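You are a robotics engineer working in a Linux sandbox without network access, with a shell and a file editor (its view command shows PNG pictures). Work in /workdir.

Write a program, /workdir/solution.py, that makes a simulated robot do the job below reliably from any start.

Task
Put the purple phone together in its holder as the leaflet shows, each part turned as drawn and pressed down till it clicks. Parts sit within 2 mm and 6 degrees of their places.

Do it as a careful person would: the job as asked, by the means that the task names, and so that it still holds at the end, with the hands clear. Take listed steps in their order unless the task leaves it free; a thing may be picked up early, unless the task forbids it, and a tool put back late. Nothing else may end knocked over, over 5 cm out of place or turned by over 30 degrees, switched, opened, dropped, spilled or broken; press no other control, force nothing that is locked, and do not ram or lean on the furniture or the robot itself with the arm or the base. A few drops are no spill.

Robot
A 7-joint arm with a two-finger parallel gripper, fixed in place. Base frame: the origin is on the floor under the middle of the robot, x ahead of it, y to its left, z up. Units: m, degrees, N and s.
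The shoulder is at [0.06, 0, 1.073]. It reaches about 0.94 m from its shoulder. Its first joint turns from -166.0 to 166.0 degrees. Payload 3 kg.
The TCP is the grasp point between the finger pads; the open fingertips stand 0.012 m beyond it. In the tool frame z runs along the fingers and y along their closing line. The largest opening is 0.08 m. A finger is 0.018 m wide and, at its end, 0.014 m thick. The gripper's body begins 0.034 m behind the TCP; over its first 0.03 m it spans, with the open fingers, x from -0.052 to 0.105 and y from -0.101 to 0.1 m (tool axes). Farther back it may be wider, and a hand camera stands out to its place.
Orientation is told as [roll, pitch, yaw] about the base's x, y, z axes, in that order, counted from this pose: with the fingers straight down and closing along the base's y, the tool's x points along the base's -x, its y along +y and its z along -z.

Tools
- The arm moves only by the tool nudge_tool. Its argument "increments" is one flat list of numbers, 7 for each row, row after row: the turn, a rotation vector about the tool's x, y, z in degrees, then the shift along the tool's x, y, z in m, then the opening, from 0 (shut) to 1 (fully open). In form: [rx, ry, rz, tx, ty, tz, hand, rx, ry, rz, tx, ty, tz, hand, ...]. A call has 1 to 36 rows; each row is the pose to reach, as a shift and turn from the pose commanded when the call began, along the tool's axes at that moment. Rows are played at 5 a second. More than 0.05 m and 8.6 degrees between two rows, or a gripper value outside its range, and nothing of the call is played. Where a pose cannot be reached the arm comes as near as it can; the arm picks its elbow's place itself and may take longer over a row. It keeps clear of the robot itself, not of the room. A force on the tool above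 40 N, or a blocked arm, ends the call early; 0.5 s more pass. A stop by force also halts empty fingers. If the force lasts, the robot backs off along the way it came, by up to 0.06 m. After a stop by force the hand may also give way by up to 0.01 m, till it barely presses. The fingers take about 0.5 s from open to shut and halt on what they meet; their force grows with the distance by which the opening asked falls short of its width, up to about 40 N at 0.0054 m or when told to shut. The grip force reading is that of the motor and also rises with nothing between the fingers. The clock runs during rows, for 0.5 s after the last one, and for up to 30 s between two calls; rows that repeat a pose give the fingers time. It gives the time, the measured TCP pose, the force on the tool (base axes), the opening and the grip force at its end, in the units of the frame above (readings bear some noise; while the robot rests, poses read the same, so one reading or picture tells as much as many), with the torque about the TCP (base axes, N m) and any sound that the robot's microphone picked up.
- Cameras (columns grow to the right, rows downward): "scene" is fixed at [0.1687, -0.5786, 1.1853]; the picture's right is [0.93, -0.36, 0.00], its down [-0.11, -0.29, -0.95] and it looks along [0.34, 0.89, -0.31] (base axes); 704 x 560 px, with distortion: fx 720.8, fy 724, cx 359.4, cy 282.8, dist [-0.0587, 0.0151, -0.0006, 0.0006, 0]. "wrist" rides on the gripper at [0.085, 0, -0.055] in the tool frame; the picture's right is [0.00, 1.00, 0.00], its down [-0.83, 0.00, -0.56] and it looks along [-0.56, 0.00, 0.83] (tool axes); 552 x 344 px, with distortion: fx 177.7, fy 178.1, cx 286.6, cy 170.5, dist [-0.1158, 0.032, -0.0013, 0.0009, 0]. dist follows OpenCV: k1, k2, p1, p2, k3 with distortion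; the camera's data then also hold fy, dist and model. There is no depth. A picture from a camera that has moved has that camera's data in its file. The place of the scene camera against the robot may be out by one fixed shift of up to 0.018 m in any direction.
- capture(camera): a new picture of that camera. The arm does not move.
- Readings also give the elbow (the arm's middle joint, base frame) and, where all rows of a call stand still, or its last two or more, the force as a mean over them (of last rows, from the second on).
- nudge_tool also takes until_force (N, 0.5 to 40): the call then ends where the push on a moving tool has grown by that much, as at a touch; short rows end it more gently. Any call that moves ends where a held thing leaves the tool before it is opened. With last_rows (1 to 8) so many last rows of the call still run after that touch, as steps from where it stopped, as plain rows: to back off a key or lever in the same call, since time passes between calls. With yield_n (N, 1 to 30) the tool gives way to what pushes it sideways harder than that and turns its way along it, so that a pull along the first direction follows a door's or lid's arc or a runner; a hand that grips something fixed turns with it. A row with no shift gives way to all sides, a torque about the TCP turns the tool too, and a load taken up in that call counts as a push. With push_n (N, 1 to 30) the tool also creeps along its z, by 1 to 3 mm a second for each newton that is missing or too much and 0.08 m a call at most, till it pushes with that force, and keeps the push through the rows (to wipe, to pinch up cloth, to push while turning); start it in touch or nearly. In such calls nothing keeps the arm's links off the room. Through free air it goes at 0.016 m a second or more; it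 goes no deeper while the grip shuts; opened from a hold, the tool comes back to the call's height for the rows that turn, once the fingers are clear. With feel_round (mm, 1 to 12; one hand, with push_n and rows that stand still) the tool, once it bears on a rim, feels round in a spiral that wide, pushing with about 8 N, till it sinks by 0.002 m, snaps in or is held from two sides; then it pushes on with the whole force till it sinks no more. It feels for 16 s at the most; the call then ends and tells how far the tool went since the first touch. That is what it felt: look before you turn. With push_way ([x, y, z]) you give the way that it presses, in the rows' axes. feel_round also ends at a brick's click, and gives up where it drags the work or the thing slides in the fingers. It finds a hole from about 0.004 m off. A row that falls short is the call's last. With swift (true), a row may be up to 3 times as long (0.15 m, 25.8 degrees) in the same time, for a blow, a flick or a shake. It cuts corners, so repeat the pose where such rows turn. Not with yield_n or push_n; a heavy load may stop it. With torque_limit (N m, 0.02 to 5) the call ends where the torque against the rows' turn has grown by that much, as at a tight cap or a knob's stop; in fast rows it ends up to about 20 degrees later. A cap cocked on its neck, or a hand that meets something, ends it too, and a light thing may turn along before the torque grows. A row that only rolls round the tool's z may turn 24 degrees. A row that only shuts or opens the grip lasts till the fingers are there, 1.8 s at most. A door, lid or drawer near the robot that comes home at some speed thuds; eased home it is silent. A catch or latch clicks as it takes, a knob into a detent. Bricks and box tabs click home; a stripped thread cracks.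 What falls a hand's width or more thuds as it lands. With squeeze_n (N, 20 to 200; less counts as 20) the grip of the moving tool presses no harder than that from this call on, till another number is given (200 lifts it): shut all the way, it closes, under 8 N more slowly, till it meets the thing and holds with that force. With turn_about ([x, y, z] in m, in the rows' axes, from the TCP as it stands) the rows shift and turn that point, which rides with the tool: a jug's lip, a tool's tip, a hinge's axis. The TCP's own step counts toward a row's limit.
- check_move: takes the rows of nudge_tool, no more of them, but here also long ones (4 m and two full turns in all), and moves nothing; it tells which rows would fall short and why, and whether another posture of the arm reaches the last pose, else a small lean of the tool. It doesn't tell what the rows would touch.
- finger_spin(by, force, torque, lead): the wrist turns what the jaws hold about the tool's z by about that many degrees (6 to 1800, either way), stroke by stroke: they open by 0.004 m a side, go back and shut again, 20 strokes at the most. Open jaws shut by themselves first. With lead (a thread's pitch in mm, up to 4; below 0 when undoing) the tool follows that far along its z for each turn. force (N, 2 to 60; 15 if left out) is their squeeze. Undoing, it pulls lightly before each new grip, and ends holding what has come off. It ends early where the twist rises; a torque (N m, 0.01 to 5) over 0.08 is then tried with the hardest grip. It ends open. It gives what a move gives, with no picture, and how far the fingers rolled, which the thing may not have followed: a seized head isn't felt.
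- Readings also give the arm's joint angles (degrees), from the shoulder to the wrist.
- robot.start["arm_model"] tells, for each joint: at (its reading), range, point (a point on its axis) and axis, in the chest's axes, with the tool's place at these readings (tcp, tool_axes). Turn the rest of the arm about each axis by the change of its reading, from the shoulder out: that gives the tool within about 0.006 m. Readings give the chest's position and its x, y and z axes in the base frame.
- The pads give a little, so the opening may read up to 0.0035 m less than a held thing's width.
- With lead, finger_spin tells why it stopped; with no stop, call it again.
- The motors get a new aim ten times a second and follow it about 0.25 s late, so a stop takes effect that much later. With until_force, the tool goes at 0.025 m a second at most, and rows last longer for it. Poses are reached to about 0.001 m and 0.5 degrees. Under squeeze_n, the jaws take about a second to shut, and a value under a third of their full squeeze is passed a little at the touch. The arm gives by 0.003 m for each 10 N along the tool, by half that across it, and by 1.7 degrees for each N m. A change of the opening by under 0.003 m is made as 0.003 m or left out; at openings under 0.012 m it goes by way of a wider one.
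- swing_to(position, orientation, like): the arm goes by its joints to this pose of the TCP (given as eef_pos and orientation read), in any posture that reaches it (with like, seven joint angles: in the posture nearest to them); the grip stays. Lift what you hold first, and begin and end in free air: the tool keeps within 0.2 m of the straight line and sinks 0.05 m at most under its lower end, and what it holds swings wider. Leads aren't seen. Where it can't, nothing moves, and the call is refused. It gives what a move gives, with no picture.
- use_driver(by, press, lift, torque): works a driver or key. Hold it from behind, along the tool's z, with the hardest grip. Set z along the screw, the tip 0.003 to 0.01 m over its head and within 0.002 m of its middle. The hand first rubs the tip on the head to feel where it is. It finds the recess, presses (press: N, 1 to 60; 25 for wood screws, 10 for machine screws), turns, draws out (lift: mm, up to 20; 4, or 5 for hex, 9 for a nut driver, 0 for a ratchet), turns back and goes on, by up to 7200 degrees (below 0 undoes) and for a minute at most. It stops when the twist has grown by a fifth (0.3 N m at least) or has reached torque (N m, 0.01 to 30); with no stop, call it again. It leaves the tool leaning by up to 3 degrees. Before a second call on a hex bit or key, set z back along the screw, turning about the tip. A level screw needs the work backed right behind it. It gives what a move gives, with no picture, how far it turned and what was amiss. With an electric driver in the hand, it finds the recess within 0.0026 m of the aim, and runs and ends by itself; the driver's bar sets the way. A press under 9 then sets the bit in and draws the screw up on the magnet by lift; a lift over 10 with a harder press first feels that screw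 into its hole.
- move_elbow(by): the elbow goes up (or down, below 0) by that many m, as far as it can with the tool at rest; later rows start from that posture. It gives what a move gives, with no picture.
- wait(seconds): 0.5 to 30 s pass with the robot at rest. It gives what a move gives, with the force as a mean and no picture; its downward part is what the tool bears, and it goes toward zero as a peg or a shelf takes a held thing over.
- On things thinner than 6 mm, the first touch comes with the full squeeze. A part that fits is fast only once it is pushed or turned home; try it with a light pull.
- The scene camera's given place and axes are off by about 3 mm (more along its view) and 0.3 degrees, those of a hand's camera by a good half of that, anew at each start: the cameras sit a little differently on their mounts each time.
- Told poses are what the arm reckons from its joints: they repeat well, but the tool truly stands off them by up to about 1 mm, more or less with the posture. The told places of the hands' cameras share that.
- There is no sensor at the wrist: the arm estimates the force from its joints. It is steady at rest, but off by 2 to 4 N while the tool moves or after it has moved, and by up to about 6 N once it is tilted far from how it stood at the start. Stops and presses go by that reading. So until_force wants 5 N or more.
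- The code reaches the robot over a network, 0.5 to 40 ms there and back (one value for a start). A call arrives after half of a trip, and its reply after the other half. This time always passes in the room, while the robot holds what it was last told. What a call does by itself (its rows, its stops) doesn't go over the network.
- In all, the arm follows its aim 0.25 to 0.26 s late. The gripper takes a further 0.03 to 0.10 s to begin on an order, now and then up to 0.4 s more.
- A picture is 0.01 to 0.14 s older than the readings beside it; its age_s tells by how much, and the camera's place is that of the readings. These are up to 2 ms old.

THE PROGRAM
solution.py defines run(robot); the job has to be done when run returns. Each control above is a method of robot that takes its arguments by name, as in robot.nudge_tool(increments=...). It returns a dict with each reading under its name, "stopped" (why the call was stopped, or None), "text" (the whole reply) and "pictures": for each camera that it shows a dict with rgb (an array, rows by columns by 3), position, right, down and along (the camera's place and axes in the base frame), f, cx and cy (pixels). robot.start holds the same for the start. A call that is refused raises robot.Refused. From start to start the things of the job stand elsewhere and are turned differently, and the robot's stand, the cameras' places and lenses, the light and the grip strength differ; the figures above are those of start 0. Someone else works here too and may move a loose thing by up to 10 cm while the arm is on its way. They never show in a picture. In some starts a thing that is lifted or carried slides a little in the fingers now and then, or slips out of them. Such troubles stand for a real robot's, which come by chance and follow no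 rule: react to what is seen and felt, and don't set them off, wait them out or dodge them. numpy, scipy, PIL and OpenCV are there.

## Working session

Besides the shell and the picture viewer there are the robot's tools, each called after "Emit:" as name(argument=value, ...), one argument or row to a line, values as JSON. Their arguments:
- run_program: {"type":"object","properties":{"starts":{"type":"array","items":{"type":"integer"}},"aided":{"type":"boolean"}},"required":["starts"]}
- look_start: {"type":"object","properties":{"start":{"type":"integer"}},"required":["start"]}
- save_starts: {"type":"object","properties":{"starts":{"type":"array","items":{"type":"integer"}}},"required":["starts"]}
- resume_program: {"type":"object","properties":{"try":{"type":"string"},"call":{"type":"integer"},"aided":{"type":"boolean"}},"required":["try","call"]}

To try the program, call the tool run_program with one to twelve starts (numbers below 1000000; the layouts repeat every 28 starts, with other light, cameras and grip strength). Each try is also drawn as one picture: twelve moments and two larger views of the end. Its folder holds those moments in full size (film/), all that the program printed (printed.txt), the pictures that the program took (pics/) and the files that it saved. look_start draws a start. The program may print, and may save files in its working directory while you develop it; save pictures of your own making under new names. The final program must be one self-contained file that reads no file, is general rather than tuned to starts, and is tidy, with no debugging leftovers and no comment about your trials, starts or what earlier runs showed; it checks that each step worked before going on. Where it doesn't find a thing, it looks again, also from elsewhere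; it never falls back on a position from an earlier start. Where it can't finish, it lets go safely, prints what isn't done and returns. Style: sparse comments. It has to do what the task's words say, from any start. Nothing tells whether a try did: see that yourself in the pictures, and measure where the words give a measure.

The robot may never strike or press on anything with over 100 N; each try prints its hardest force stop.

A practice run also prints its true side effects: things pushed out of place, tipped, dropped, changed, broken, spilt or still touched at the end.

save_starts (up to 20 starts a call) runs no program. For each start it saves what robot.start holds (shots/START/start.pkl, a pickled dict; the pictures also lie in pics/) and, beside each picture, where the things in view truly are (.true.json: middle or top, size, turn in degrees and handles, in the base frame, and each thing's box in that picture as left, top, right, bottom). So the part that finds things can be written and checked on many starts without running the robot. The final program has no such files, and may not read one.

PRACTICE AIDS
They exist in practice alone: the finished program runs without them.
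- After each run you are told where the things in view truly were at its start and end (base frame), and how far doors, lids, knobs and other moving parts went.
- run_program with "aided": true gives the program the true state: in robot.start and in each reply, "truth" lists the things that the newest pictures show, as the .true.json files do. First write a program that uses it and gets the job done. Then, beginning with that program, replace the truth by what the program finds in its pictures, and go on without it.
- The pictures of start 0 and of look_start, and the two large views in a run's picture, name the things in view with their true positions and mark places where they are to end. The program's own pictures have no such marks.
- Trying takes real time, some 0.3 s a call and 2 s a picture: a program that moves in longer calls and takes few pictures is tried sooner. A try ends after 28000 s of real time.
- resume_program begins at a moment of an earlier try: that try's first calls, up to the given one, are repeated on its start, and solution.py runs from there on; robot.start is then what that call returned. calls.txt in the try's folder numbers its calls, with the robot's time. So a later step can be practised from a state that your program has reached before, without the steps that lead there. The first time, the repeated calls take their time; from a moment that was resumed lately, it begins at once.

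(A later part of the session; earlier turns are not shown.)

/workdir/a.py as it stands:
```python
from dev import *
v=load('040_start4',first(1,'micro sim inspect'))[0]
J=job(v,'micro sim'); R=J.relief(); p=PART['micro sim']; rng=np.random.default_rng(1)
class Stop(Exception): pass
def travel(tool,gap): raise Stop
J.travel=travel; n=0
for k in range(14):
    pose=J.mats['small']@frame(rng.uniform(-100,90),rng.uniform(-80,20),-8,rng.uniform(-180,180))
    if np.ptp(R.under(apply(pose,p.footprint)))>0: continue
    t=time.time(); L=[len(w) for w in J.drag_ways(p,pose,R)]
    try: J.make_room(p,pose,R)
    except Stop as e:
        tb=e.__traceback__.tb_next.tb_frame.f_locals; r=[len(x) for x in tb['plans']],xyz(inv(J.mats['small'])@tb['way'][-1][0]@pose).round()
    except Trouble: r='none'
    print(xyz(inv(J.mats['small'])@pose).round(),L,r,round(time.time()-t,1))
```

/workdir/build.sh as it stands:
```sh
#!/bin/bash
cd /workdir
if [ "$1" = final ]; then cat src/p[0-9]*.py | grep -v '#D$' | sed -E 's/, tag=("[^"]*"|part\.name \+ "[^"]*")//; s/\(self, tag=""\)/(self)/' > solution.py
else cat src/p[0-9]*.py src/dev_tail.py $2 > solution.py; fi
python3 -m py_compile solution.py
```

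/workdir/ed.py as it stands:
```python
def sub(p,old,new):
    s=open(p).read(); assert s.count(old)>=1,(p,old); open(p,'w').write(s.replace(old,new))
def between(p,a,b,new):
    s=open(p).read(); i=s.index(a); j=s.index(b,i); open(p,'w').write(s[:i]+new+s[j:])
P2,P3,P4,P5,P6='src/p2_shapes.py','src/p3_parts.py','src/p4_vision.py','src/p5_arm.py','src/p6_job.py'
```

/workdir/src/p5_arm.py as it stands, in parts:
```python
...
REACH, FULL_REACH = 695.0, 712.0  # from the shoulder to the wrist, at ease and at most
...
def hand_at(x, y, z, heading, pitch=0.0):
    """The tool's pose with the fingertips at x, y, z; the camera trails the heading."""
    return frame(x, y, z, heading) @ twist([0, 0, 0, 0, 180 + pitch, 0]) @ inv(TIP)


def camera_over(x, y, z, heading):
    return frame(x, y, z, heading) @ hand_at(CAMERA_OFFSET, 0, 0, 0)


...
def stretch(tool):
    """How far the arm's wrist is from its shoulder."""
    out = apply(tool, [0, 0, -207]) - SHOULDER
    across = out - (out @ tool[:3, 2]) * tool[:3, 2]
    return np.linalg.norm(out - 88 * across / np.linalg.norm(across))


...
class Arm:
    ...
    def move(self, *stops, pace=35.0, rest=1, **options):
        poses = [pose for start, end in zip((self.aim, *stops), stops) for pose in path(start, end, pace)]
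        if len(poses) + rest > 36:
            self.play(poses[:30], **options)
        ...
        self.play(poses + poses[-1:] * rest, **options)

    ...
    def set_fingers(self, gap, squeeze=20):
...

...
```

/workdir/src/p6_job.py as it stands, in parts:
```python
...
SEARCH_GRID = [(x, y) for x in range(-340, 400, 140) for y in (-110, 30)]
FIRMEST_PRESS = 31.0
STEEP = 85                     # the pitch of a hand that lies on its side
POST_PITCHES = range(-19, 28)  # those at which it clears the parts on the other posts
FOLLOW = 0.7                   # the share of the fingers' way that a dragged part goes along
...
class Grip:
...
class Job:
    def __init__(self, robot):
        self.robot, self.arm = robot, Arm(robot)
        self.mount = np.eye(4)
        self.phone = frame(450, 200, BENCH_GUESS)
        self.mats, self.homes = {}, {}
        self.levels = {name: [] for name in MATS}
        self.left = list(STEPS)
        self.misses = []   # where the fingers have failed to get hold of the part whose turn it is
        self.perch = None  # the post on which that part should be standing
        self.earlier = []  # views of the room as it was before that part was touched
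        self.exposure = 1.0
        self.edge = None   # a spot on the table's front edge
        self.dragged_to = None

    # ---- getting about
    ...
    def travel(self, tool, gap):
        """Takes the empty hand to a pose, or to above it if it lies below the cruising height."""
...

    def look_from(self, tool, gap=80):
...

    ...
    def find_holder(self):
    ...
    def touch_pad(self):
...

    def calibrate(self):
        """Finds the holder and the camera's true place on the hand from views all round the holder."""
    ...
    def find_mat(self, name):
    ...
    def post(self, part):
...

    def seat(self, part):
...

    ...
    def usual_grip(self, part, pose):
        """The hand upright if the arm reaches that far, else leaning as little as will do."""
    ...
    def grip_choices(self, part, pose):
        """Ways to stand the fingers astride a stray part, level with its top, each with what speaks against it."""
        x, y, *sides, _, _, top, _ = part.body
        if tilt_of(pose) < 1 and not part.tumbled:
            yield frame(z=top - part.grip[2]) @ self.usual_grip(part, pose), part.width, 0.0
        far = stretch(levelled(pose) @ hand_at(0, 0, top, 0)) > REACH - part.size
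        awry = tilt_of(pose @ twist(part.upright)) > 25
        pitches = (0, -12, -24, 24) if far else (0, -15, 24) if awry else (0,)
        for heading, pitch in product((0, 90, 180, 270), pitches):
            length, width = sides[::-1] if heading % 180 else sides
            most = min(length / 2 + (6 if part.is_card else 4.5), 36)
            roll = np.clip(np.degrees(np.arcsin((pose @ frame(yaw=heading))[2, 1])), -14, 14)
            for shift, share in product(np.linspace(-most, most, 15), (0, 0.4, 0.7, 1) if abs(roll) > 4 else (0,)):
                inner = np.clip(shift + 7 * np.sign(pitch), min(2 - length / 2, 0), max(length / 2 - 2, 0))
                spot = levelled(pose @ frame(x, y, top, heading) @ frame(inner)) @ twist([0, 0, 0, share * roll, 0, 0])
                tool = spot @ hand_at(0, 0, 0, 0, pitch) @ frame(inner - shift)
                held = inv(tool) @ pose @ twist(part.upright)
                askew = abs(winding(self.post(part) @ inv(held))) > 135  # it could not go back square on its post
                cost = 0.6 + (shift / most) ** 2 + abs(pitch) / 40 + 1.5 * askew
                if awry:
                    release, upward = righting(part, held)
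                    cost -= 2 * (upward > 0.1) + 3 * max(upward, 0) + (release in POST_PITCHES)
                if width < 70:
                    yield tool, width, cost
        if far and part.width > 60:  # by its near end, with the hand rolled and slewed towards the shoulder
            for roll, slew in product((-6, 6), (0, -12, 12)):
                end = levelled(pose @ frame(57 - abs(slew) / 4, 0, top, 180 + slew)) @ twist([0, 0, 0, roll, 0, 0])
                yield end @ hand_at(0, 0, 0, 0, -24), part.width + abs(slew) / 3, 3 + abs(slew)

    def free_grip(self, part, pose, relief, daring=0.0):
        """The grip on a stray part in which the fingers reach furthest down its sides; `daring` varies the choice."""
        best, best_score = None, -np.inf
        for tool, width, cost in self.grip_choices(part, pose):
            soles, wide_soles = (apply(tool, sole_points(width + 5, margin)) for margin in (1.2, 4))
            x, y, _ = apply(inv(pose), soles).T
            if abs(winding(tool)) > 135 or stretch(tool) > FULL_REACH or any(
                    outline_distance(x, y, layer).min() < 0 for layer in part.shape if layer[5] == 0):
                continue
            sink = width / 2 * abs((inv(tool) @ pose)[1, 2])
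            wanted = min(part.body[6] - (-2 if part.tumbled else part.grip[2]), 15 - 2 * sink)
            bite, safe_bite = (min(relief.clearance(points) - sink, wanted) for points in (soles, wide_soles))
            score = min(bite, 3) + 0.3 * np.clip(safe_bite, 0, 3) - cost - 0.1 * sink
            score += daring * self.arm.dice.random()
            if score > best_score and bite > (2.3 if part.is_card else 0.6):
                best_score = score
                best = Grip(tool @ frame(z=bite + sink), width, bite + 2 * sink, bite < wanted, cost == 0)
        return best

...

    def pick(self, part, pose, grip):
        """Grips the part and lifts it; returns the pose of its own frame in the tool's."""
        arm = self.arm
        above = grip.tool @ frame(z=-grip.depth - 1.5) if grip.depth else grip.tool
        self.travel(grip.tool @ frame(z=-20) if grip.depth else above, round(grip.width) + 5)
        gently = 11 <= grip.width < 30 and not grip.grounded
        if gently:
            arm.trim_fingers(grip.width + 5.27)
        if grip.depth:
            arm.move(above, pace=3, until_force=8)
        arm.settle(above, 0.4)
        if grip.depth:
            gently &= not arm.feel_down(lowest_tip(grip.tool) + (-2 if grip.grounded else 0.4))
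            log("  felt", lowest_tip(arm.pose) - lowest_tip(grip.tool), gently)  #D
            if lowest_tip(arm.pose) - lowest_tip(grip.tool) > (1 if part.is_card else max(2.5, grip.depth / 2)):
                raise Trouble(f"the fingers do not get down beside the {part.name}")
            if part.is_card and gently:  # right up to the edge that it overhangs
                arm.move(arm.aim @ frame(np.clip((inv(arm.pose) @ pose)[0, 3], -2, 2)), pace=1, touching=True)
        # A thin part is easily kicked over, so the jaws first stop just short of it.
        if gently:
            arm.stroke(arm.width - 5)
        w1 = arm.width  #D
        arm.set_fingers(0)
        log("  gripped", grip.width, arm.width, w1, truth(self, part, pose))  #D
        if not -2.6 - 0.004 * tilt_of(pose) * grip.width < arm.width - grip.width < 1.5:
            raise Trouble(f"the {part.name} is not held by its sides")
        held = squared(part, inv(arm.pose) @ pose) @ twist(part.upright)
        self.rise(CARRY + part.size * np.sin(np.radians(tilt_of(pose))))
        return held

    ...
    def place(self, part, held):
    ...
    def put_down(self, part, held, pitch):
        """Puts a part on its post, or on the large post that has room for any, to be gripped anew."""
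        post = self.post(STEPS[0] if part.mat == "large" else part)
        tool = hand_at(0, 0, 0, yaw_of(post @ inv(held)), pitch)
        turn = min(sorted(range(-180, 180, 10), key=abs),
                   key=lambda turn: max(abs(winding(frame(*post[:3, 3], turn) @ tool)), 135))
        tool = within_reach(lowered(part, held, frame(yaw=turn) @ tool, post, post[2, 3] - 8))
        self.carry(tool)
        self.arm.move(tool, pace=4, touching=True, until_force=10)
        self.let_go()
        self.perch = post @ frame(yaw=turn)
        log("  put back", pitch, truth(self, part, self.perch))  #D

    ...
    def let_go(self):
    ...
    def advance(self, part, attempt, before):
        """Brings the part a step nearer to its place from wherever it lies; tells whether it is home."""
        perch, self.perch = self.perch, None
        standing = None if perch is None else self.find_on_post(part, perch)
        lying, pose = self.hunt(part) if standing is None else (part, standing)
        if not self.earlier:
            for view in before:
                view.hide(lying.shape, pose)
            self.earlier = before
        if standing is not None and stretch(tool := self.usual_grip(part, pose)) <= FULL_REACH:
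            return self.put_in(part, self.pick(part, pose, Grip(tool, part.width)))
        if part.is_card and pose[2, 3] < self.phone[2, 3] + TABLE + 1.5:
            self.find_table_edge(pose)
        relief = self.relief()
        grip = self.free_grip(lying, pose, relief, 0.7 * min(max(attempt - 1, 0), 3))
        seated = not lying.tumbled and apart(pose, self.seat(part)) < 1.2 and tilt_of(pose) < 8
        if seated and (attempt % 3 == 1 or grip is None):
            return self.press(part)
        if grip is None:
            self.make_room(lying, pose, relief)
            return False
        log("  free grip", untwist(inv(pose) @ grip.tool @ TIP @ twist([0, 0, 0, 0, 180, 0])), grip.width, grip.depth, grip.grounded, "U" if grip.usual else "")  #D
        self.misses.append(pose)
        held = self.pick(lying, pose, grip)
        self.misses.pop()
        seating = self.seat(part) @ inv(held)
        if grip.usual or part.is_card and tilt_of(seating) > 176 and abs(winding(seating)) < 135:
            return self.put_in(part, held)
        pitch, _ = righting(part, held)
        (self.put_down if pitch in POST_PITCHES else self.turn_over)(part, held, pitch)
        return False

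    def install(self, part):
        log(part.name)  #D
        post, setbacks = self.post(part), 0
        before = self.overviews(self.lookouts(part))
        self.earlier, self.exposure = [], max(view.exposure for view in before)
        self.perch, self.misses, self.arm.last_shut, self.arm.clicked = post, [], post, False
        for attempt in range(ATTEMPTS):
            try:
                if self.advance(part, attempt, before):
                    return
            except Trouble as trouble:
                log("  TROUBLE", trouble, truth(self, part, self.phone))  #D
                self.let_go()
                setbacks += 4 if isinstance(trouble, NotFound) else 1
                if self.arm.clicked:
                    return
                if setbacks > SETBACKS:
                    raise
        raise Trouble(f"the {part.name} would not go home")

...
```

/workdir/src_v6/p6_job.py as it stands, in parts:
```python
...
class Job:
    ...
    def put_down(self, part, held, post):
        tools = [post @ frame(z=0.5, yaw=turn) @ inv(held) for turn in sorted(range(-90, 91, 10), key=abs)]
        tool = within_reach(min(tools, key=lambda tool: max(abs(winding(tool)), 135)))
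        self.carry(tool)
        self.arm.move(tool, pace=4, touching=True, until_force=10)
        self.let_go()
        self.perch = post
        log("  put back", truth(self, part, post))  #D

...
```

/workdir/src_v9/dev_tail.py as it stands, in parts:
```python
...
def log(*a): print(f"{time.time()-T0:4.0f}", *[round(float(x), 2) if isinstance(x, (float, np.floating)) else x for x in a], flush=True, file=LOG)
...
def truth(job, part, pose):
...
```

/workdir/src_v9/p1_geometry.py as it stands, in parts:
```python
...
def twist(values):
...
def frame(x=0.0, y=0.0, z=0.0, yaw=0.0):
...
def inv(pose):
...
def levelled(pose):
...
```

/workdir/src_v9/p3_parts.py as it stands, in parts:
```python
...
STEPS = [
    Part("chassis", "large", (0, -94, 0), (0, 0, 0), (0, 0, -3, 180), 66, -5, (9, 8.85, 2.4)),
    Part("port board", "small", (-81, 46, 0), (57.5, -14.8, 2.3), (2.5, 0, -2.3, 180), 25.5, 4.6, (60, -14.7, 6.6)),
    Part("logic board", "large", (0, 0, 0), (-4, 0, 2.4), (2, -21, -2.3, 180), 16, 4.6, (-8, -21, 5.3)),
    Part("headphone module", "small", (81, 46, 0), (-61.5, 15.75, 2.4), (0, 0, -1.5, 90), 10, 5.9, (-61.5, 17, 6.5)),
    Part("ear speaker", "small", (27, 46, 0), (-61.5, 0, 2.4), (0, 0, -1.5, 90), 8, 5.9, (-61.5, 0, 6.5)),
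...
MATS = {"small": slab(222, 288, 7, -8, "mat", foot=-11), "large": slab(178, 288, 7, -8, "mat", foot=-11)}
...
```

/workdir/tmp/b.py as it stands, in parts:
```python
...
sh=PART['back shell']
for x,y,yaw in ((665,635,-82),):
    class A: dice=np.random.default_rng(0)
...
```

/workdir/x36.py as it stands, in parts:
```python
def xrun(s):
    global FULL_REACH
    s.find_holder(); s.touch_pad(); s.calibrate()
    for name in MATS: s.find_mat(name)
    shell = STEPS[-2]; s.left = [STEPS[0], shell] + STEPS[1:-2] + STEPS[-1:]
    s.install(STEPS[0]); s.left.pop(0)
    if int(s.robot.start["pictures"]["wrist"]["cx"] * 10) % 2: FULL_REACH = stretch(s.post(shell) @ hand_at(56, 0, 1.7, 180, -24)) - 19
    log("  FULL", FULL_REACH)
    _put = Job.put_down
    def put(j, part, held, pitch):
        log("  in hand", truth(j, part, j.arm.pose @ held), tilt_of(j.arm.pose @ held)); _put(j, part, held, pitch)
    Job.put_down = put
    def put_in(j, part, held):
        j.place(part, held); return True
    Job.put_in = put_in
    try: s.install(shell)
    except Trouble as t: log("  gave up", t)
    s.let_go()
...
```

```bash
cd /workdir && for s in 48 76 43 99; do echo == $s; python3 summ.py 072_start$s shell 9000 | grep -vE 'reading|sightings|no room|weighed 1.[5-9]. 0.0' | cut -c1-150; done; tail -3 runs/072_start48/log.txt; grep FULL runs/072*/log.txt
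```

```text
== 48
== runs/072_start48
search [ 0.    2.58  0.   -0.  ] 0.94
refine [-0.84  2.15  0.3   0.02] 0.16 T<>
free grip [  55.31    0.4     1.42  -37.12    9.15 -174.62] 66.0 7.61 True
felt -2.03 False
gripped 66.0 65.3 70.0 T<>
in hand T<> 5.85
put back -19 T<>
search [3.88 1.29 0.   0.  ] 0.9
refine [ 1.38  0.64 -4.05 -0.38] 0.33 T<>
free grip [ -10.29   -0.      0.     -0.     -0.   -180.  ] 66.1 5.2 False
felt 0.09 False
gripped 66.1 65.3 70.0 T<>
in hand T<> 0.1
put back 0 T<>
search [3.88 0.   0.   0.  ] 0.89
refine [ 2.38  0.28 -1.8  -0.16] 0.18 T<>
gripped 66 0.0 70.4 T<>
TROUBLE the back shell is not held by its sides T<>
free grip [ 10.29  -0.     0.     0.     0.   180.  ] 66.1 5.2 False
felt 0.61 False
gripped 66.1 65.3 70.0 T<>
in hand T<> 0.0
put back 0 T<>
search [ 3.88  0.    0.   -0.  ] 0.88
refine [ 2.35  0.02 -1.64  0.18] 0.19 T<>
gripped 66 65.3 70.4 T<>
held 65.3 T<>
placed T<>
== 76
== runs/072_start76
search [ 0.    1.29  0.   -0.  ] 0.95
refine [-0.59  1.75  0.09 -0.02] 0.16 T<>
free grip [  55.33    0.39    1.46  -37.12    9.15 -174.62] 66.0 7.56 True
felt -2.43 False
gripped 66.0 65.5 71.1 T<>
>> stopped in row 3: the held thing left the tool; the commande None [] [1.7, 1.5, 3.2] [22.1, 79.1, 39.5, 50.2, -25.9, 43.1, -58.1]
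TROUBLE stopped in row 3: the held thing left the tool; the commanded pose is now the measured one T<>
weighed 1.7 0.0 T<>
weighed 1.7 0.0 T<>
weighed 1.7 0.0 T<>
weighed 1.7 0.0 T<>
weighed 1.7 0.0 T<>
== 43
== runs/072_start43
search [0.   2.58 0.   0.  ] 0.95
refine [-0.    2.17  0.79 -0.07] 0.14 T<>
free grip [  55.27    0.41    1.33  -37.12    9.15 -174.62] 66.0 7.7 True
felt -1.86 False
gripped 66.0 65.5 70.9 T<>
in hand T<> 5.93
put back -19 T<>
search [ 3.88  1.29  0.   -0.  ] 0.94
refine [ 0.46  1.35 -3.49 -0.9 ] 0.34 T<>
free grip [ -0.   0.   0.   0.  -0. 180.] 66 5.2 False U
felt -0.29 False
gripped 66 65.5 70.9 T<>
held 65.5 T<>
placed T<>
== 99
== runs/072_start99
search [-1.29  1.29  0.   -0.  ] 0.94
refine [-1.85  1.46  0.76  0.07] 0.12 T<>
free grip [  55.28    0.4     1.35  -37.12    9.15 -174.62] 66.0 7.69 True
felt -2.04 False
gripped 66.0 65.5 70.7 T<>
in hand T<> 6.49
put back -19 T<>
search [2.58 0.   0.   0.  ] 0.94
refine [-1.04 -0.06 -4.58 -0.76] 0.38 T<>
free grip [ -0.   0.   0.   0.  -0. 180.] 66 5.2 False U
felt -0.08 False
gripped 66 65.5 71.0 T<>
held 65.5 T<>
placed T<>
 304    settle 1 [-0.34 -0.19 -3.5  -0.2  -0.1   0.19] 8.54
 304   release 65.3 [-0.36  0.15  4.9  -0.19]
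 305   placed T<>
runs/072_start104/log.txt: 100   FULL 712.0
runs/072_start43/log.txt:  94   FULL 712.0
runs/072_start48/log.txt: 111   FULL 712.0
runs/072_start71/log.txt: 107   FULL 712.0
runs/072_start76/log.txt: 103   FULL 712.0
runs/072_start99/log.txt: 100   FULL 712.0
```

```bash
cd /workdir && cat > tmp/e.py <<'E'
from ed import *
between(P6,"        if far and part.width > 60:","\n    def free_grip",'''        if far and part.width > 60:  # by its near end, with the hand rolled and slewed towards the shoulder
            for roll, slew in product((-5, 5), (0, -12, 12)):
                end = levelled(pose @ frame(63 - abs(slew) / 4, 0, top, 180 + slew)) @ twist([0, 0, 0, roll, 0, 0])
                yield end @ hand_at(0, 0, 0, 0, -24) @ frame(-7), part.width + abs(slew) / 3, 3 + abs(slew)
''')
sub(P6,'''        self.perch = post @ frame(yaw=turn)
''','''        if part.mat == "large":  # how deep it sits on that post has to be seen
            self.left_at = post
        else:
            self.perch = post @ frame(yaw=turn)
''')
sub(P6,"        self.dragged_to = None\n","        self.left_at = None  # where the hand has left that part, if not on its own post\n")
sub(P6,"dragged_to","left_at")
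sub(P6,"truth(self, part, self.perch))  #D","truth(self, part, post))  #D")
sub(P6,'''        self.misses = []   # where the fingers have failed to get hold of the part whose turn it is
        self.perch = None  # the post on which that part should be standing
        self.earlier = []  # views of the room as it was before that part was touched
        self.exposure = 1.0
        self.edge = None   # a spot on the table's front edge
        self.left_at = None  # where the hand has left that part, if not on its own post
''','''        self.misses = []     # where the fingers have failed to get hold of the part whose turn it is
        self.perch = None    # the post on which that part should be standing
        self.left_at = None  # where else the hand has left it
        self.earlier = []    # views of the room as it was before that part was touched
        self.edge = None     # a spot on the table's front edge
        self.exposure = 1.0
''')
sub('x36.py','int(s.robot.start["pictures"]["wrist"]["cx"] * 10) % 2','int(s.robot.start["pictures"]["wrist"]["rgb"].sum()) % 2')
sub('x36.py','- 19','- 17')
sub('x36.py','''    try: s.install(shell)''','''    globals()["SETBACKS"] = 4
    try: s.install(shell)''')
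E
PYTHONPATH=. python3 tmp/e.py && python3 tmp/a.py && ./build.sh dev x36.py
```

```text
665 635 712 [53.58  0.34  1.26] roll -5.0 depth 10.3 True False [[61.8, -32.2, -5.3], [61.8, 33.5, 0.5], [61.8, -49.1, -6.7], [61.8, 50.5, 2.0]]
652 639 710 [53.58  0.34  1.26] roll -5.0 depth 10.3 True False [[61.8, -32.2, -5.3], [61.8, 33.5, 0.5], [61.8, -49.1, -6.7], [61.8, 50.5, 2.0]]
672 641 none
680 645 none
690 650 none
```

```bash
cd /workdir && cat > tmp/e.py <<'E'
from ed import *
sub(P6,"product((-5, 5), (0, -12, 12))","product((-5, 5), (0, -10, 10))")
sub(P6,"part.width + abs(slew) / 3, 3 + abs(slew)","part.width + 0.4 * abs(slew), 3 + abs(slew)")
E
PYTHONPATH=. python3 tmp/e.py && python3 tmp/a.py && sed -i 's/((665,635,-82),)/((672,641,-80),)/; s/\[-6:\]/[-6:-3]/' tmp/b.py && python3 tmp/b.py && ./build.sh dev x36.py
```

```text
665 635 712 [53.58  0.34  1.26] roll -5.0 depth 10.3 True False [[61.8, -32.2, -5.3], [61.8, 33.5, 0.5], [61.8, -49.1, -6.7], [61.8, 50.5, 2.0]]
652 639 710 [53.58  0.34  1.26] roll -5.0 depth 10.3 True False [[61.8, -32.2, -5.3], [61.8, 33.5, 0.5], [61.8, -49.1, -6.7], [61.8, 50.5, 2.0]]
672 641 none
680 645 none
690 650 none
721 -12 0.7 7.4 2.9
715 -2 0.6 7.3 3.1
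732 -22 -0.6 7.3 3.1
```

```bash
cd /workdir && cat > tmp/e.py <<'E'
from ed import *
between(P6,"        if far and part.width > 60:","\n    def free_grip",'''        if far and part.width > 60:  # by its near end, with the hand leaning sideways too
            for roll in (-5, 5):
                end = levelled(pose @ frame(63, 0, top, 180)) @ twist([0, 0, 0, roll, 0, 0])
                yield end @ hand_at(0, 0, 0, 0, -24) @ frame(-7), part.width, 3.0
''')
sub(P6,'''    def pick(self, part, pose, grip):
''','''    def draw_mat_nearer(self):
        """Slides the large mat a little towards the table's front, holding it by the chassis's empty post."""
        post, self.mat_drawn = self.post(STEPS[0]), True
        tool = post @ hand_at(0, 0, -4, 180)
        self.travel(tool, 72)
        self.arm.move(tool, pace=4, until_force=10)
        self.arm.set_fingers(0)
        log("  post width", self.arm.width)  #D
        self.arm.move(post @ frame(0, -MAT_SHIFT) @ inv(post) @ tool, pace=3)
        self.let_go()
        self.mats["large"] = self.mats["large"] @ frame(0, -MAT_SHIFT)
        self.find_mat("large")

    def pick(self, part, pose, grip):
''')
sub(P6,'''        if standing is not None and stretch(tool := self.usual_grip(part, pose)) <= FULL_REACH:
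            return self.put_in(part, self.pick(part, pose, Grip(tool, part.width)))
''','''        tool = self.usual_grip(part, pose)
        if stretch(tool) > FULL_REACH and part is STEPS[-2] and not self.mat_drawn:
            self.draw_mat_nearer()
            self.perch = self.post(part)
            return False
        if standing is not None and stretch(tool) <= FULL_REACH:
            return self.put_in(part, self.pick(part, pose, Grip(tool, part.width)))
''')
sub(P6,"        self.exposure = 1.0\n","        self.exposure, self.mat_drawn = 1.0, False\n")
sub(P6,"FIRMEST_PRESS = 31.0\n","FIRMEST_PRESS = 31.0\nMAT_SHIFT = 38.0               # well within the 5 cm by which a thing may end out of place\n")
E
PYTHONPATH=. python3 tmp/e.py && cat > x36.py <<'E'

def xrun(s):
    s.find_holder(); s.touch_pad(); s.calibrate()
    for name in MATS: s.find_mat(name)
    shell = STEPS[-2]; s.left = [STEPS[0], STEPS[2], shell] + [STEPS[1]] + STEPS[3:-2] + STEPS[-1:]
    s.install(STEPS[0]); s.left.pop(0); s.left.pop(0)
    s.mat_drawn = ROLL
    def put_in(j, part, held):
        j.place(part, held); j.look_from(j.phone @ camera_over(0, -60, 120, 90)); log("  end", truth(j, part, j.seat(part))); return True
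    Job.put_in = put_in
    globals()["SETBACKS"] = 4
    try: s.install(shell)
    except Trouble as t: log("  gave up", t)
    s.let_go()
Job.run = xrun
ROLL = False
E
./build.sh dev x36.py
```

```text
(no output)
```

Emit:
run_program(
  starts=[127,132,155,160],
  aided=true,
)

```text
start 127: the program ran to its end; ended at 186 s after 114 calls; force stops 0; side effects: none; picture: runs/073_start127/film.png
truly, at the start (base frame, m): phone chassis middle [0.477, 0.607, 0.755], turned -82.0 degrees; logic board middle [0.57, 0.621, 0.753], turned -82.0 degrees; port board middle [0.61, 0.218, 0.753], turned -92.0 degrees; selfie camera middle [0.608, 0.164, 0.753], turned -92.0 degrees; ear speaker middle [0.607, 0.11, 0.753], turned -92.0 degrees; headphone module middle [0.605, 0.056, 0.753], turned -92.0 degrees; speaker block middle [0.56, 0.219, 0.754], turned -92.0 degrees; coin motor middle [0.559, 0.165, 0.753], turned -92.0 degrees; wide camera middle [0.557, 0.111, 0.753], turned -92.0 degrees; zoom camera middle [0.555, 0.057, 0.753], turned -92.0 degrees; square shield middle [0.508, 0.221, 0.752], turned -92.0 degrees; long shield middle [0.507, 0.167, 0.752], turned -92.0 degrees; micro sim middle [0.505, 0.113, 0.751], turned -92.0 degrees; memory card middle [0.503, 0.059, 0.751], turned -92.0 degrees; link board middle [0.456, 0.223, 0.752], turned -92.0 degrees; pouch battery middle [0.671, 0.188, 0.753], turned -92.0 degrees
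truly, at the end (base frame, m): phone chassis middle [0.625, 0.41, 0.758], turned -90.0 degrees; logic board middle [0.532, 0.615, 0.753], turned -82.0 degrees; port board middle [0.61, 0.218, 0.753], turned -92.0 degrees; selfie camera middle [0.608, 0.164, 0.753], turned -92.0 degrees; ear speaker middle [0.607, 0.11, 0.753], turned -92.0 degrees; headphone module middle [0.605, 0.056, 0.753], turned -92.0 degrees; speaker block middle [0.56, 0.219, 0.754], turned -92.0 degrees; coin motor middle [0.559, 0.165, 0.753], turned -92.0 degrees; wide camera middle [0.557, 0.111, 0.753], turned -92.0 degrees; zoom camera middle [0.555, 0.057, 0.753], turned -92.0 degrees; square shield middle [0.508, 0.221, 0.752], turned -92.0 degrees; long shield middle [0.507, 0.167, 0.752], turned -92.0 degrees; micro sim middle [0.505, 0.113, 0.751], turned -92.0 degrees; memory card middle [0.503, 0.059, 0.751], turned -92.0 degrees; link board middle [0.456, 0.223, 0.752], turned -92.0 degrees; pouch battery middle [0.671, 0.188, 0.753], turned -92.0 degrees

start 132: the program ran to its end; ended at 236 s after 154 calls; force stops 0; side effects: none; picture: runs/073_start132/film.png
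truly, at the start (base frame, m): phone chassis middle [0.465, 0.604, 0.755], turned -79.0 degrees; logic board middle [0.557, 0.621, 0.753], turned -79.0 degrees; port board middle [0.562, 0.226, 0.753], turned -93.0 degrees; selfie camera middle [0.559, 0.172, 0.753], turned -93.0 degrees; ear speaker middle [0.557, 0.118, 0.753], turned -93.0 degrees; headphone module middle [0.554, 0.064, 0.753], turned -93.0 degrees; speaker block middle [0.512, 0.229, 0.754], turned -93.0 degrees; coin motor middle [0.51, 0.175, 0.753], turned -93.0 degrees; wide camera middle [0.507, 0.121, 0.753], turned -93.0 degrees; zoom camera middle [0.504, 0.067, 0.753], turned -93.0 degrees; square shield middle [0.46, 0.231, 0.752], turned -93.0 degrees; long shield middle [0.458, 0.177, 0.752], turned -93.0 degrees; micro sim middle [0.455, 0.123, 0.751], turned -93.0 degrees; memory card middle [0.452, 0.069, 0.751], turned -93.0 degrees; link board middle [0.408, 0.234, 0.752], turned -93.0 degrees; pouch battery middle [0.623, 0.196, 0.753], turned -93.0 degrees
truly, at the end (base frame, m): phone chassis middle [0.575, 0.41, 0.758], turned -90.0 degrees; logic board middle [0.52, 0.615, 0.753], turned -79.0 degrees; port board middle [0.562, 0.226, 0.753], turned -93.0 degrees; selfie camera middle [0.559, 0.172, 0.753], turned -93.0 degrees; ear speaker middle [0.557, 0.118, 0.753], turned -93.0 degrees; headphone module middle [0.554, 0.064, 0.753], turned -93.0 degrees; speaker block middle [0.512, 0.229, 0.754], turned -93.0 degrees; coin motor middle [0.51, 0.175, 0.753], turned -93.0 degrees; wide camera middle [0.507, 0.121, 0.753], turned -93.0 degrees; zoom camera middle [0.504, 0.067, 0.753], turned -93.0 degrees; square shield middle [0.46, 0.231, 0.752], turned -93.0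 degrees; long shield middle [0.458, 0.177, 0.752], turned -93.0 degrees; micro sim middle [0.455, 0.123, 0.751], turned -93.0 degrees; memory card middle [0.452, 0.069, 0.751], turned -93.0 degrees; link board middle [0.408, 0.234, 0.752], turned -93.0 degrees; pouch battery middle [0.623, 0.196, 0.753], turned -93.0 degrees

start 155: the program ran to its end; ended at 182 s after 121 calls; force stops 0; side effects: none; picture: runs/073_start155/film.png
truly, at the start (base frame, m): phone chassis middle [0.477, 0.607, 0.755], turned -82.0 degrees; logic board middle [0.57, 0.621, 0.753], turned -82.0 degrees; port board middle [0.61, 0.218, 0.753], turned -92.0 degrees; selfie camera middle [0.608, 0.164, 0.753], turned -92.0 degrees; ear speaker middle [0.607, 0.11, 0.753], turned -92.0 degrees; headphone module middle [0.605, 0.056, 0.753], turned -92.0 degrees; speaker block middle [0.56, 0.219, 0.754], turned -92.0 degrees; coin motor middle [0.559, 0.165, 0.753], turned -92.0 degrees; wide camera middle [0.557, 0.111, 0.753], turned -92.0 degrees; zoom camera middle [0.555, 0.057, 0.753], turned -92.0 degrees; square shield middle [0.508, 0.221, 0.752], turned -92.0 degrees; long shield middle [0.507, 0.167, 0.752], turned -92.0 degrees; micro sim middle [0.505, 0.113, 0.751], turned -92.0 degrees; memory card middle [0.503, 0.059, 0.751], turned -92.0 degrees; link board middle [0.456, 0.223, 0.752], turned -92.0 degrees; pouch battery middle [0.671, 0.188, 0.753], turned -92.0 degrees
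truly, at the end (base frame, m): phone chassis middle [0.625, 0.41, 0.758], turned -90.0 degrees; logic board middle [0.531, 0.615, 0.753], turned -82.0 degrees; port board middle [0.61, 0.218, 0.753], turned -92.0 degrees; selfie camera middle [0.608, 0.164, 0.753], turned -92.0 degrees; ear speaker middle [0.607, 0.11, 0.753], turned -92.0 degrees; headphone module middle [0.605, 0.056, 0.753], turned -92.0 degrees; speaker block middle [0.56, 0.219, 0.754], turned -92.0 degrees; coin motor middle [0.559, 0.165, 0.753], turned -92.0 degrees; wide camera middle [0.557, 0.111, 0.753], turned -92.0 degrees; zoom camera middle [0.555, 0.057, 0.753], turned -92.0 degrees; square shield middle [0.508, 0.221, 0.752], turned -92.0 degrees; long shield middle [0.507, 0.167, 0.752], turned -92.0 degrees; micro sim middle [0.505, 0.113, 0.751], turned -92.0 degrees; memory card middle [0.503, 0.059, 0.751], turned -92.0 degrees; link board middle [0.456, 0.223, 0.752], turned -92.0 degrees; pouch battery middle [0.671, 0.188, 0.753], turned -92.0 degrees

start 160: the program ran to its end; ended at 174 s after 111 calls; force stops 0; side effects: none; picture: runs/073_start160/film.png
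truly, at the start (base frame, m): phone chassis middle [0.465, 0.604, 0.755], turned -79.0 degrees; logic board middle [0.557, 0.621, 0.753], turned -79.0 degrees; port board middle [0.562, 0.226, 0.753], turned -93.0 degrees; selfie camera middle [0.559, 0.172, 0.753], turned -93.0 degrees; ear speaker middle [0.557, 0.118, 0.753], turned -93.0 degrees; headphone module middle [0.554, 0.064, 0.753], turned -93.0 degrees; speaker block middle [0.512, 0.229, 0.754], turned -93.0 degrees; coin motor middle [0.51, 0.175, 0.753], turned -93.0 degrees; wide camera middle [0.507, 0.121, 0.753], turned -93.0 degrees; zoom camera middle [0.504, 0.067, 0.753], turned -93.0 degrees; square shield middle [0.46, 0.231, 0.752], turned -93.0 degrees; long shield middle [0.458, 0.177, 0.752], turned -93.0 degrees; micro sim middle [0.455, 0.123, 0.751], turned -93.0 degrees; memory card middle [0.452, 0.069, 0.751], turned -93.0 degrees; link board middle [0.408, 0.234, 0.752], turned -93.0 degrees; pouch battery middle [0.623, 0.196, 0.753], turned -93.0 degrees
truly, at the end (base frame, m): phone chassis middle [0.575, 0.41, 0.758], turned -90.0 degrees; logic board middle [0.521, 0.614, 0.753], turned -80.0 degrees; port board middle [0.562, 0.226, 0.753], turned -93.0 degrees; selfie camera middle [0.559, 0.172, 0.753], turned -93.0 degrees; ear speaker middle [0.557, 0.118, 0.753], turned -93.0 degrees; headphone module middle [0.554, 0.064, 0.753], turned -93.0 degrees; speaker block middle [0.512, 0.229, 0.754], turned -93.0 degrees; coin motor middle [0.51, 0.175, 0.753], turned -93.0 degrees; wide camera middle [0.507, 0.121, 0.753], turned -93.0 degrees; zoom camera middle [0.504, 0.067, 0.753], turned -93.0 degrees; square shield middle [0.46, 0.231, 0.752], turned -93.0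 degrees; long shield middle [0.458, 0.177, 0.752], turned -93.0 degrees; micro sim middle [0.455, 0.123, 0.751], turned -93.0 degrees; memory card middle [0.452, 0.069, 0.751], turned -93.0 degrees; link board middle [0.408, 0.234, 0.752], turned -93.0 degrees; pouch battery middle [0.623, 0.196, 0.753], turned -93.0 degrees
```

```bash
cd /workdir; for s in 127 132 155 160; do echo == $s; sed -n '/back shell$/,$p' runs/073_start$s/log.txt | grep -vE 'reading|sightings' | cut -c1-150; done
```

```text
== 127
 111 back shell
 114   search [ 0.    2.58  0.   -0.  ] 0.95
 116   refine [-0.74  2.71  0.04  0.02] 0.16 T<>
 117   post width 48.4
 123 large [0.8052952289581299, 0.6326637864112854] [-203.48  -96.21   -2.8     8.39] 0.77
 125   search [-0.  0.  0.  0.] 0.95
 127   refine [-0.07 -0.29  0.78 -0.02] 0.2 T<>
 127    settle 2 [ 0.08  0.14  0.45 -0.04 -0.1  -0.09] -0.57
 128   gripped 66 65.8 71.1 T<>
 129   held 65.5 T<>
 131    settle 4 [-0.05  0.    0.37 -0.03  0.   -0.08] -0.56
 131   release 65.5 [-0.19 -0.06  3.4   0.08]
 132   placed T<>
 133   end T<>
== 132
 117 back shell
 120   search [0.   2.58 0.   0.  ] 0.94
 122   refine [-0.9   2.08  0.15  0.01] 0.2 T<>
 123   post width 48.8
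 129 large [0.8000897169113159, 0.5211029052734375] [-203.67  -57.78   -2.8    10.66] 0.82
 131   search [0. 0. 0. 0.] 0.94
 133   refine [-0.54  0.29 -0.08  0.11] 0.27 T<>
 134    settle 3 [-0.28 -0.    0.29 -0.36 -0.2   0.09] -0.57
 135   gripped 66 65.5 71.0 T<>
 136   held 65.5 T<>
 141    settle 12 [ 0.13  0.49  0.47  0.22  0.2  -0.18] -1.32
 141   release 65.5 [-0.03 -0.48  2.77  0.07]
 142   placed T<>
 143   end T<>
== 155
  87 back shell
  90   search [-1.29  2.58  0.    0.  ] 0.95
  92   refine [-1.19  2.86  0.46  0.03] 0.15 T<>
  93   post width 48.5
  99 large [0.8078659176826477, 0.654204249382019] [-203.3   -96.36   -2.8     8.37] 0.77
 101   search [-0.  0.  0. -0.] 0.96
 103   refine [-0.15 -0.2   0.27 -0.08] 0.28 T<>
 104    settle 5 [-0.35  0.04 -0.23 -0.31  0.   -0.02] 1.33
 105   gripped 66 65.5 70.6 T<>
 106   held 65.5 T<>
 110    settle 9 [-0.14 -0.2  -0.35  0.17  0.1   0.15] 1.13
 110   release 65.5 [ 0.04  0.35  3.32 -0.2 ]
 111   placed T<>
 112   end T<>
== 160
  91 back shell
  95   search [-0.    2.58  0.    0.  ] 0.94
  96   refine [-0.51  1.79  0.17 -0.12] 0.23 T<>
  98   post width 48.4
 105 large [0.8166632652282715, 0.5182907581329346] [-202.28  -56.21   -2.8    10.39] 0.79
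 107   search [0. 0. 0. 0.] 0.94
 108   refine [-0.21 -0.73 -0.06  0.02] 0.29 T<>
 109    settle 1 [-0.17  0.05  0.33 -0.22  0.1  -0.05] -0.02
 109   gripped 66 65.5 70.9 T<>
 111   held 65.5 T<>
 112    settle 4 [-0.14  0.23 -0.16  0.08  0.2  -0.04] -0.55
 112   release 65.5 [-0.02 -0.22  3.56  0.  ]
 113   placed T<>
 114   end T<>
```

```bash
cd /workdir && cat > tmp/e.py <<'E'
from ed import *
between(P6,"        if far and part.width > 60:","\n    def free_grip",'')
sub(P6,"and part is STEPS[-2] and not self.mat_drawn",'and part.mat == "large" and part is not STEPS[0] and not self.mat_drawn')
sub(P6,"MAT_SHIFT = 38.0","MAT_SHIFT = 36.0")
E
PYTHONPATH=. python3 tmp/e.py
cat x32.py; cat x32.py x25.py > tmp/x.py; ./build.sh dev tmp/x.py; sed -n '/def grip_choices/,/def drags/p' src/p6_job.py
```

```text
# cards only: drop each card CYC times on its way, recover, then place
CYC=2; DROPS={}; RNG=[]
_place=Job.place
def place(self,part,held):
    if not RNG: RNG.append(np.random.default_rng(int(self.mats["small"][0,3]*1000)))
    if part.is_card and DROPS.get(part.name,0)<1:
        DROPS[part.name]=DROPS.get(part.name,0)+1
        INJECT.update(drop=RNG[0].uniform(0,.95),width=self.arm.width)
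    _place(self,part,held)
Job.place=place
def xrun(s):
    s.find_holder(); s.touch_pad(); s.calibrate(); s.find_mat("small"); s.find_mat("large")
    for name in ("chassis","logic board","memory card","micro sim"):
        part=next(p for p in STEPS if p.name==name)
        s.left.remove(part); s.left.insert(0,part)
        try: s.install(part)
        except Trouble as e:
            log("  GIVEUP",e)
            if not part.is_card: return
        s.left.remove(part)
Job.run=xrun
ATTEMPTS=15
    def grip_choices(self, part, pose):
        """Ways to stand the fingers astride a stray part, level with its top, each with what speaks against it."""
        x, y, *sides, _, _, top, _ = part.body
        if tilt_of(pose) < 1 and not part.tumbled:
            yield frame(z=top - part.grip[2]) @ self.usual_grip(part, pose), part.width, 0.0
        far = stretch(levelled(pose) @ hand_at(0, 0, top, 0)) > REACH - part.size
        awry = tilt_of(pose @ twist(part.upright)) > 25
        pitches = (0, -12, -24, 24) if far else (0, -15, 24) if awry else (0,)
        for heading, pitch in product((0, 90, 180, 270), pitches):
            length, width = sides[::-1] if heading % 180 else sides
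            most = min(length / 2 + (6 if part.is_card else 4.5), 36)
            roll = np.clip(np.degrees(np.arcsin((pose @ frame(yaw=heading))[2, 1])), -14, 14)
            for shift, share in product(np.linspace(-most, most, 15), (0, 0.4, 0.7, 1) if abs(roll) > 4 else (0,)):
                inner = np.clip(shift + 7 * np.sign(pitch), min(2 - length / 2, 0), max(length / 2 - 2, 0))
                spot = levelled(pose @ frame(x, y, top, heading) @ frame(inner)) @ twist([0, 0, 0, share * roll, 0, 0])
                tool = spot @ hand_at(0, 0, 0, 0, pitch) @ frame(inner - shift)
                held = inv(tool) @ pose @ twist(part.upright)
                askew = abs(winding(self.post(part) @ inv(held))) > 135  # it could not go back square on its post
                cost = 0.6 + (shift / most) ** 2 + abs(pitch) / 40 + 1.5 * askew
                if awry:
                    release, upward = righting(part, held)
                    cost -= 2 * (upward > 0.1) + 3 * max(upward, 0) + (release in POST_PITCHES)
                if width < 70:
                    yield tool, width, cost

    def free_grip(self, part, pose, relief, daring=0.0):
        """The grip on a stray part in which the fingers reach furthest down its sides; `daring` varies the choice."""
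        best, best_score = None, -np.inf
        for tool, width, cost in self.grip_choices(part, pose):
            soles, wide_soles = (apply(tool, sole_points(width + 5, margin)) for margin in (1.2, 4))
            x, y, _ = apply(inv(pose), soles).T
            if abs(winding(tool)) > 135 or stretch(tool) > FULL_REACH or any(
                    outline_distance(x, y, layer).min() < 0 for layer in part.shape if layer[5] == 0):
                continue
            sink = width / 2 * abs((inv(tool) @ pose)[1, 2])
            wanted = min(part.body[6] - (-2 if part.tumbled else part.grip[2]), 15 - 2 * sink)
            bite, safe_bite = (min(relief.clearance(points) - sink, wanted) for points in (soles, wide_soles))
            score = min(bite, 3) + 0.3 * np.clip(safe_bite, 0, 3) - cost - 0.1 * sink
            score += daring * self.arm.dice.random()
            if score > best_score and bite > (2.3 if part.is_card else 0.6):
                best_score = score
                best = Grip(tool @ frame(z=bite + sink), width, bite + 2 * sink, bite < wanted, cost == 0)
        return best

    def drags(self, part, pose, relief):
```

```bash
cd /workdir && cat > tmp/e.py <<'E'
from ed import *
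sub(P6,"+ 1.5 * askew","+ 2.2 * askew")
sub(P6,"0.7 * min(max(attempt - 1, 0), 3))","0.7 * min(self.tries, 3))")
sub(P6,'''        self.misses.append(pose)
''','''        self.tries += 1
        self.misses.append(pose)
''')
sub(P6,"        self.perch, self.misses, self.arm.last_shut, self.arm.clicked = post, [], post, False\n","        self.perch, self.misses, self.tries, self.arm.last_shut, self.arm.clicked = post, [], 0, post, False\n")
sub(P6,"        self.perch = None    # the post","        self.tries = 0       # how often they have reached for it off its post\n        self.perch = None    # the post")
E
PYTHONPATH=. python3 tmp/e.py && ./build.sh dev tmp/x.py
```

```text
(no output)
```

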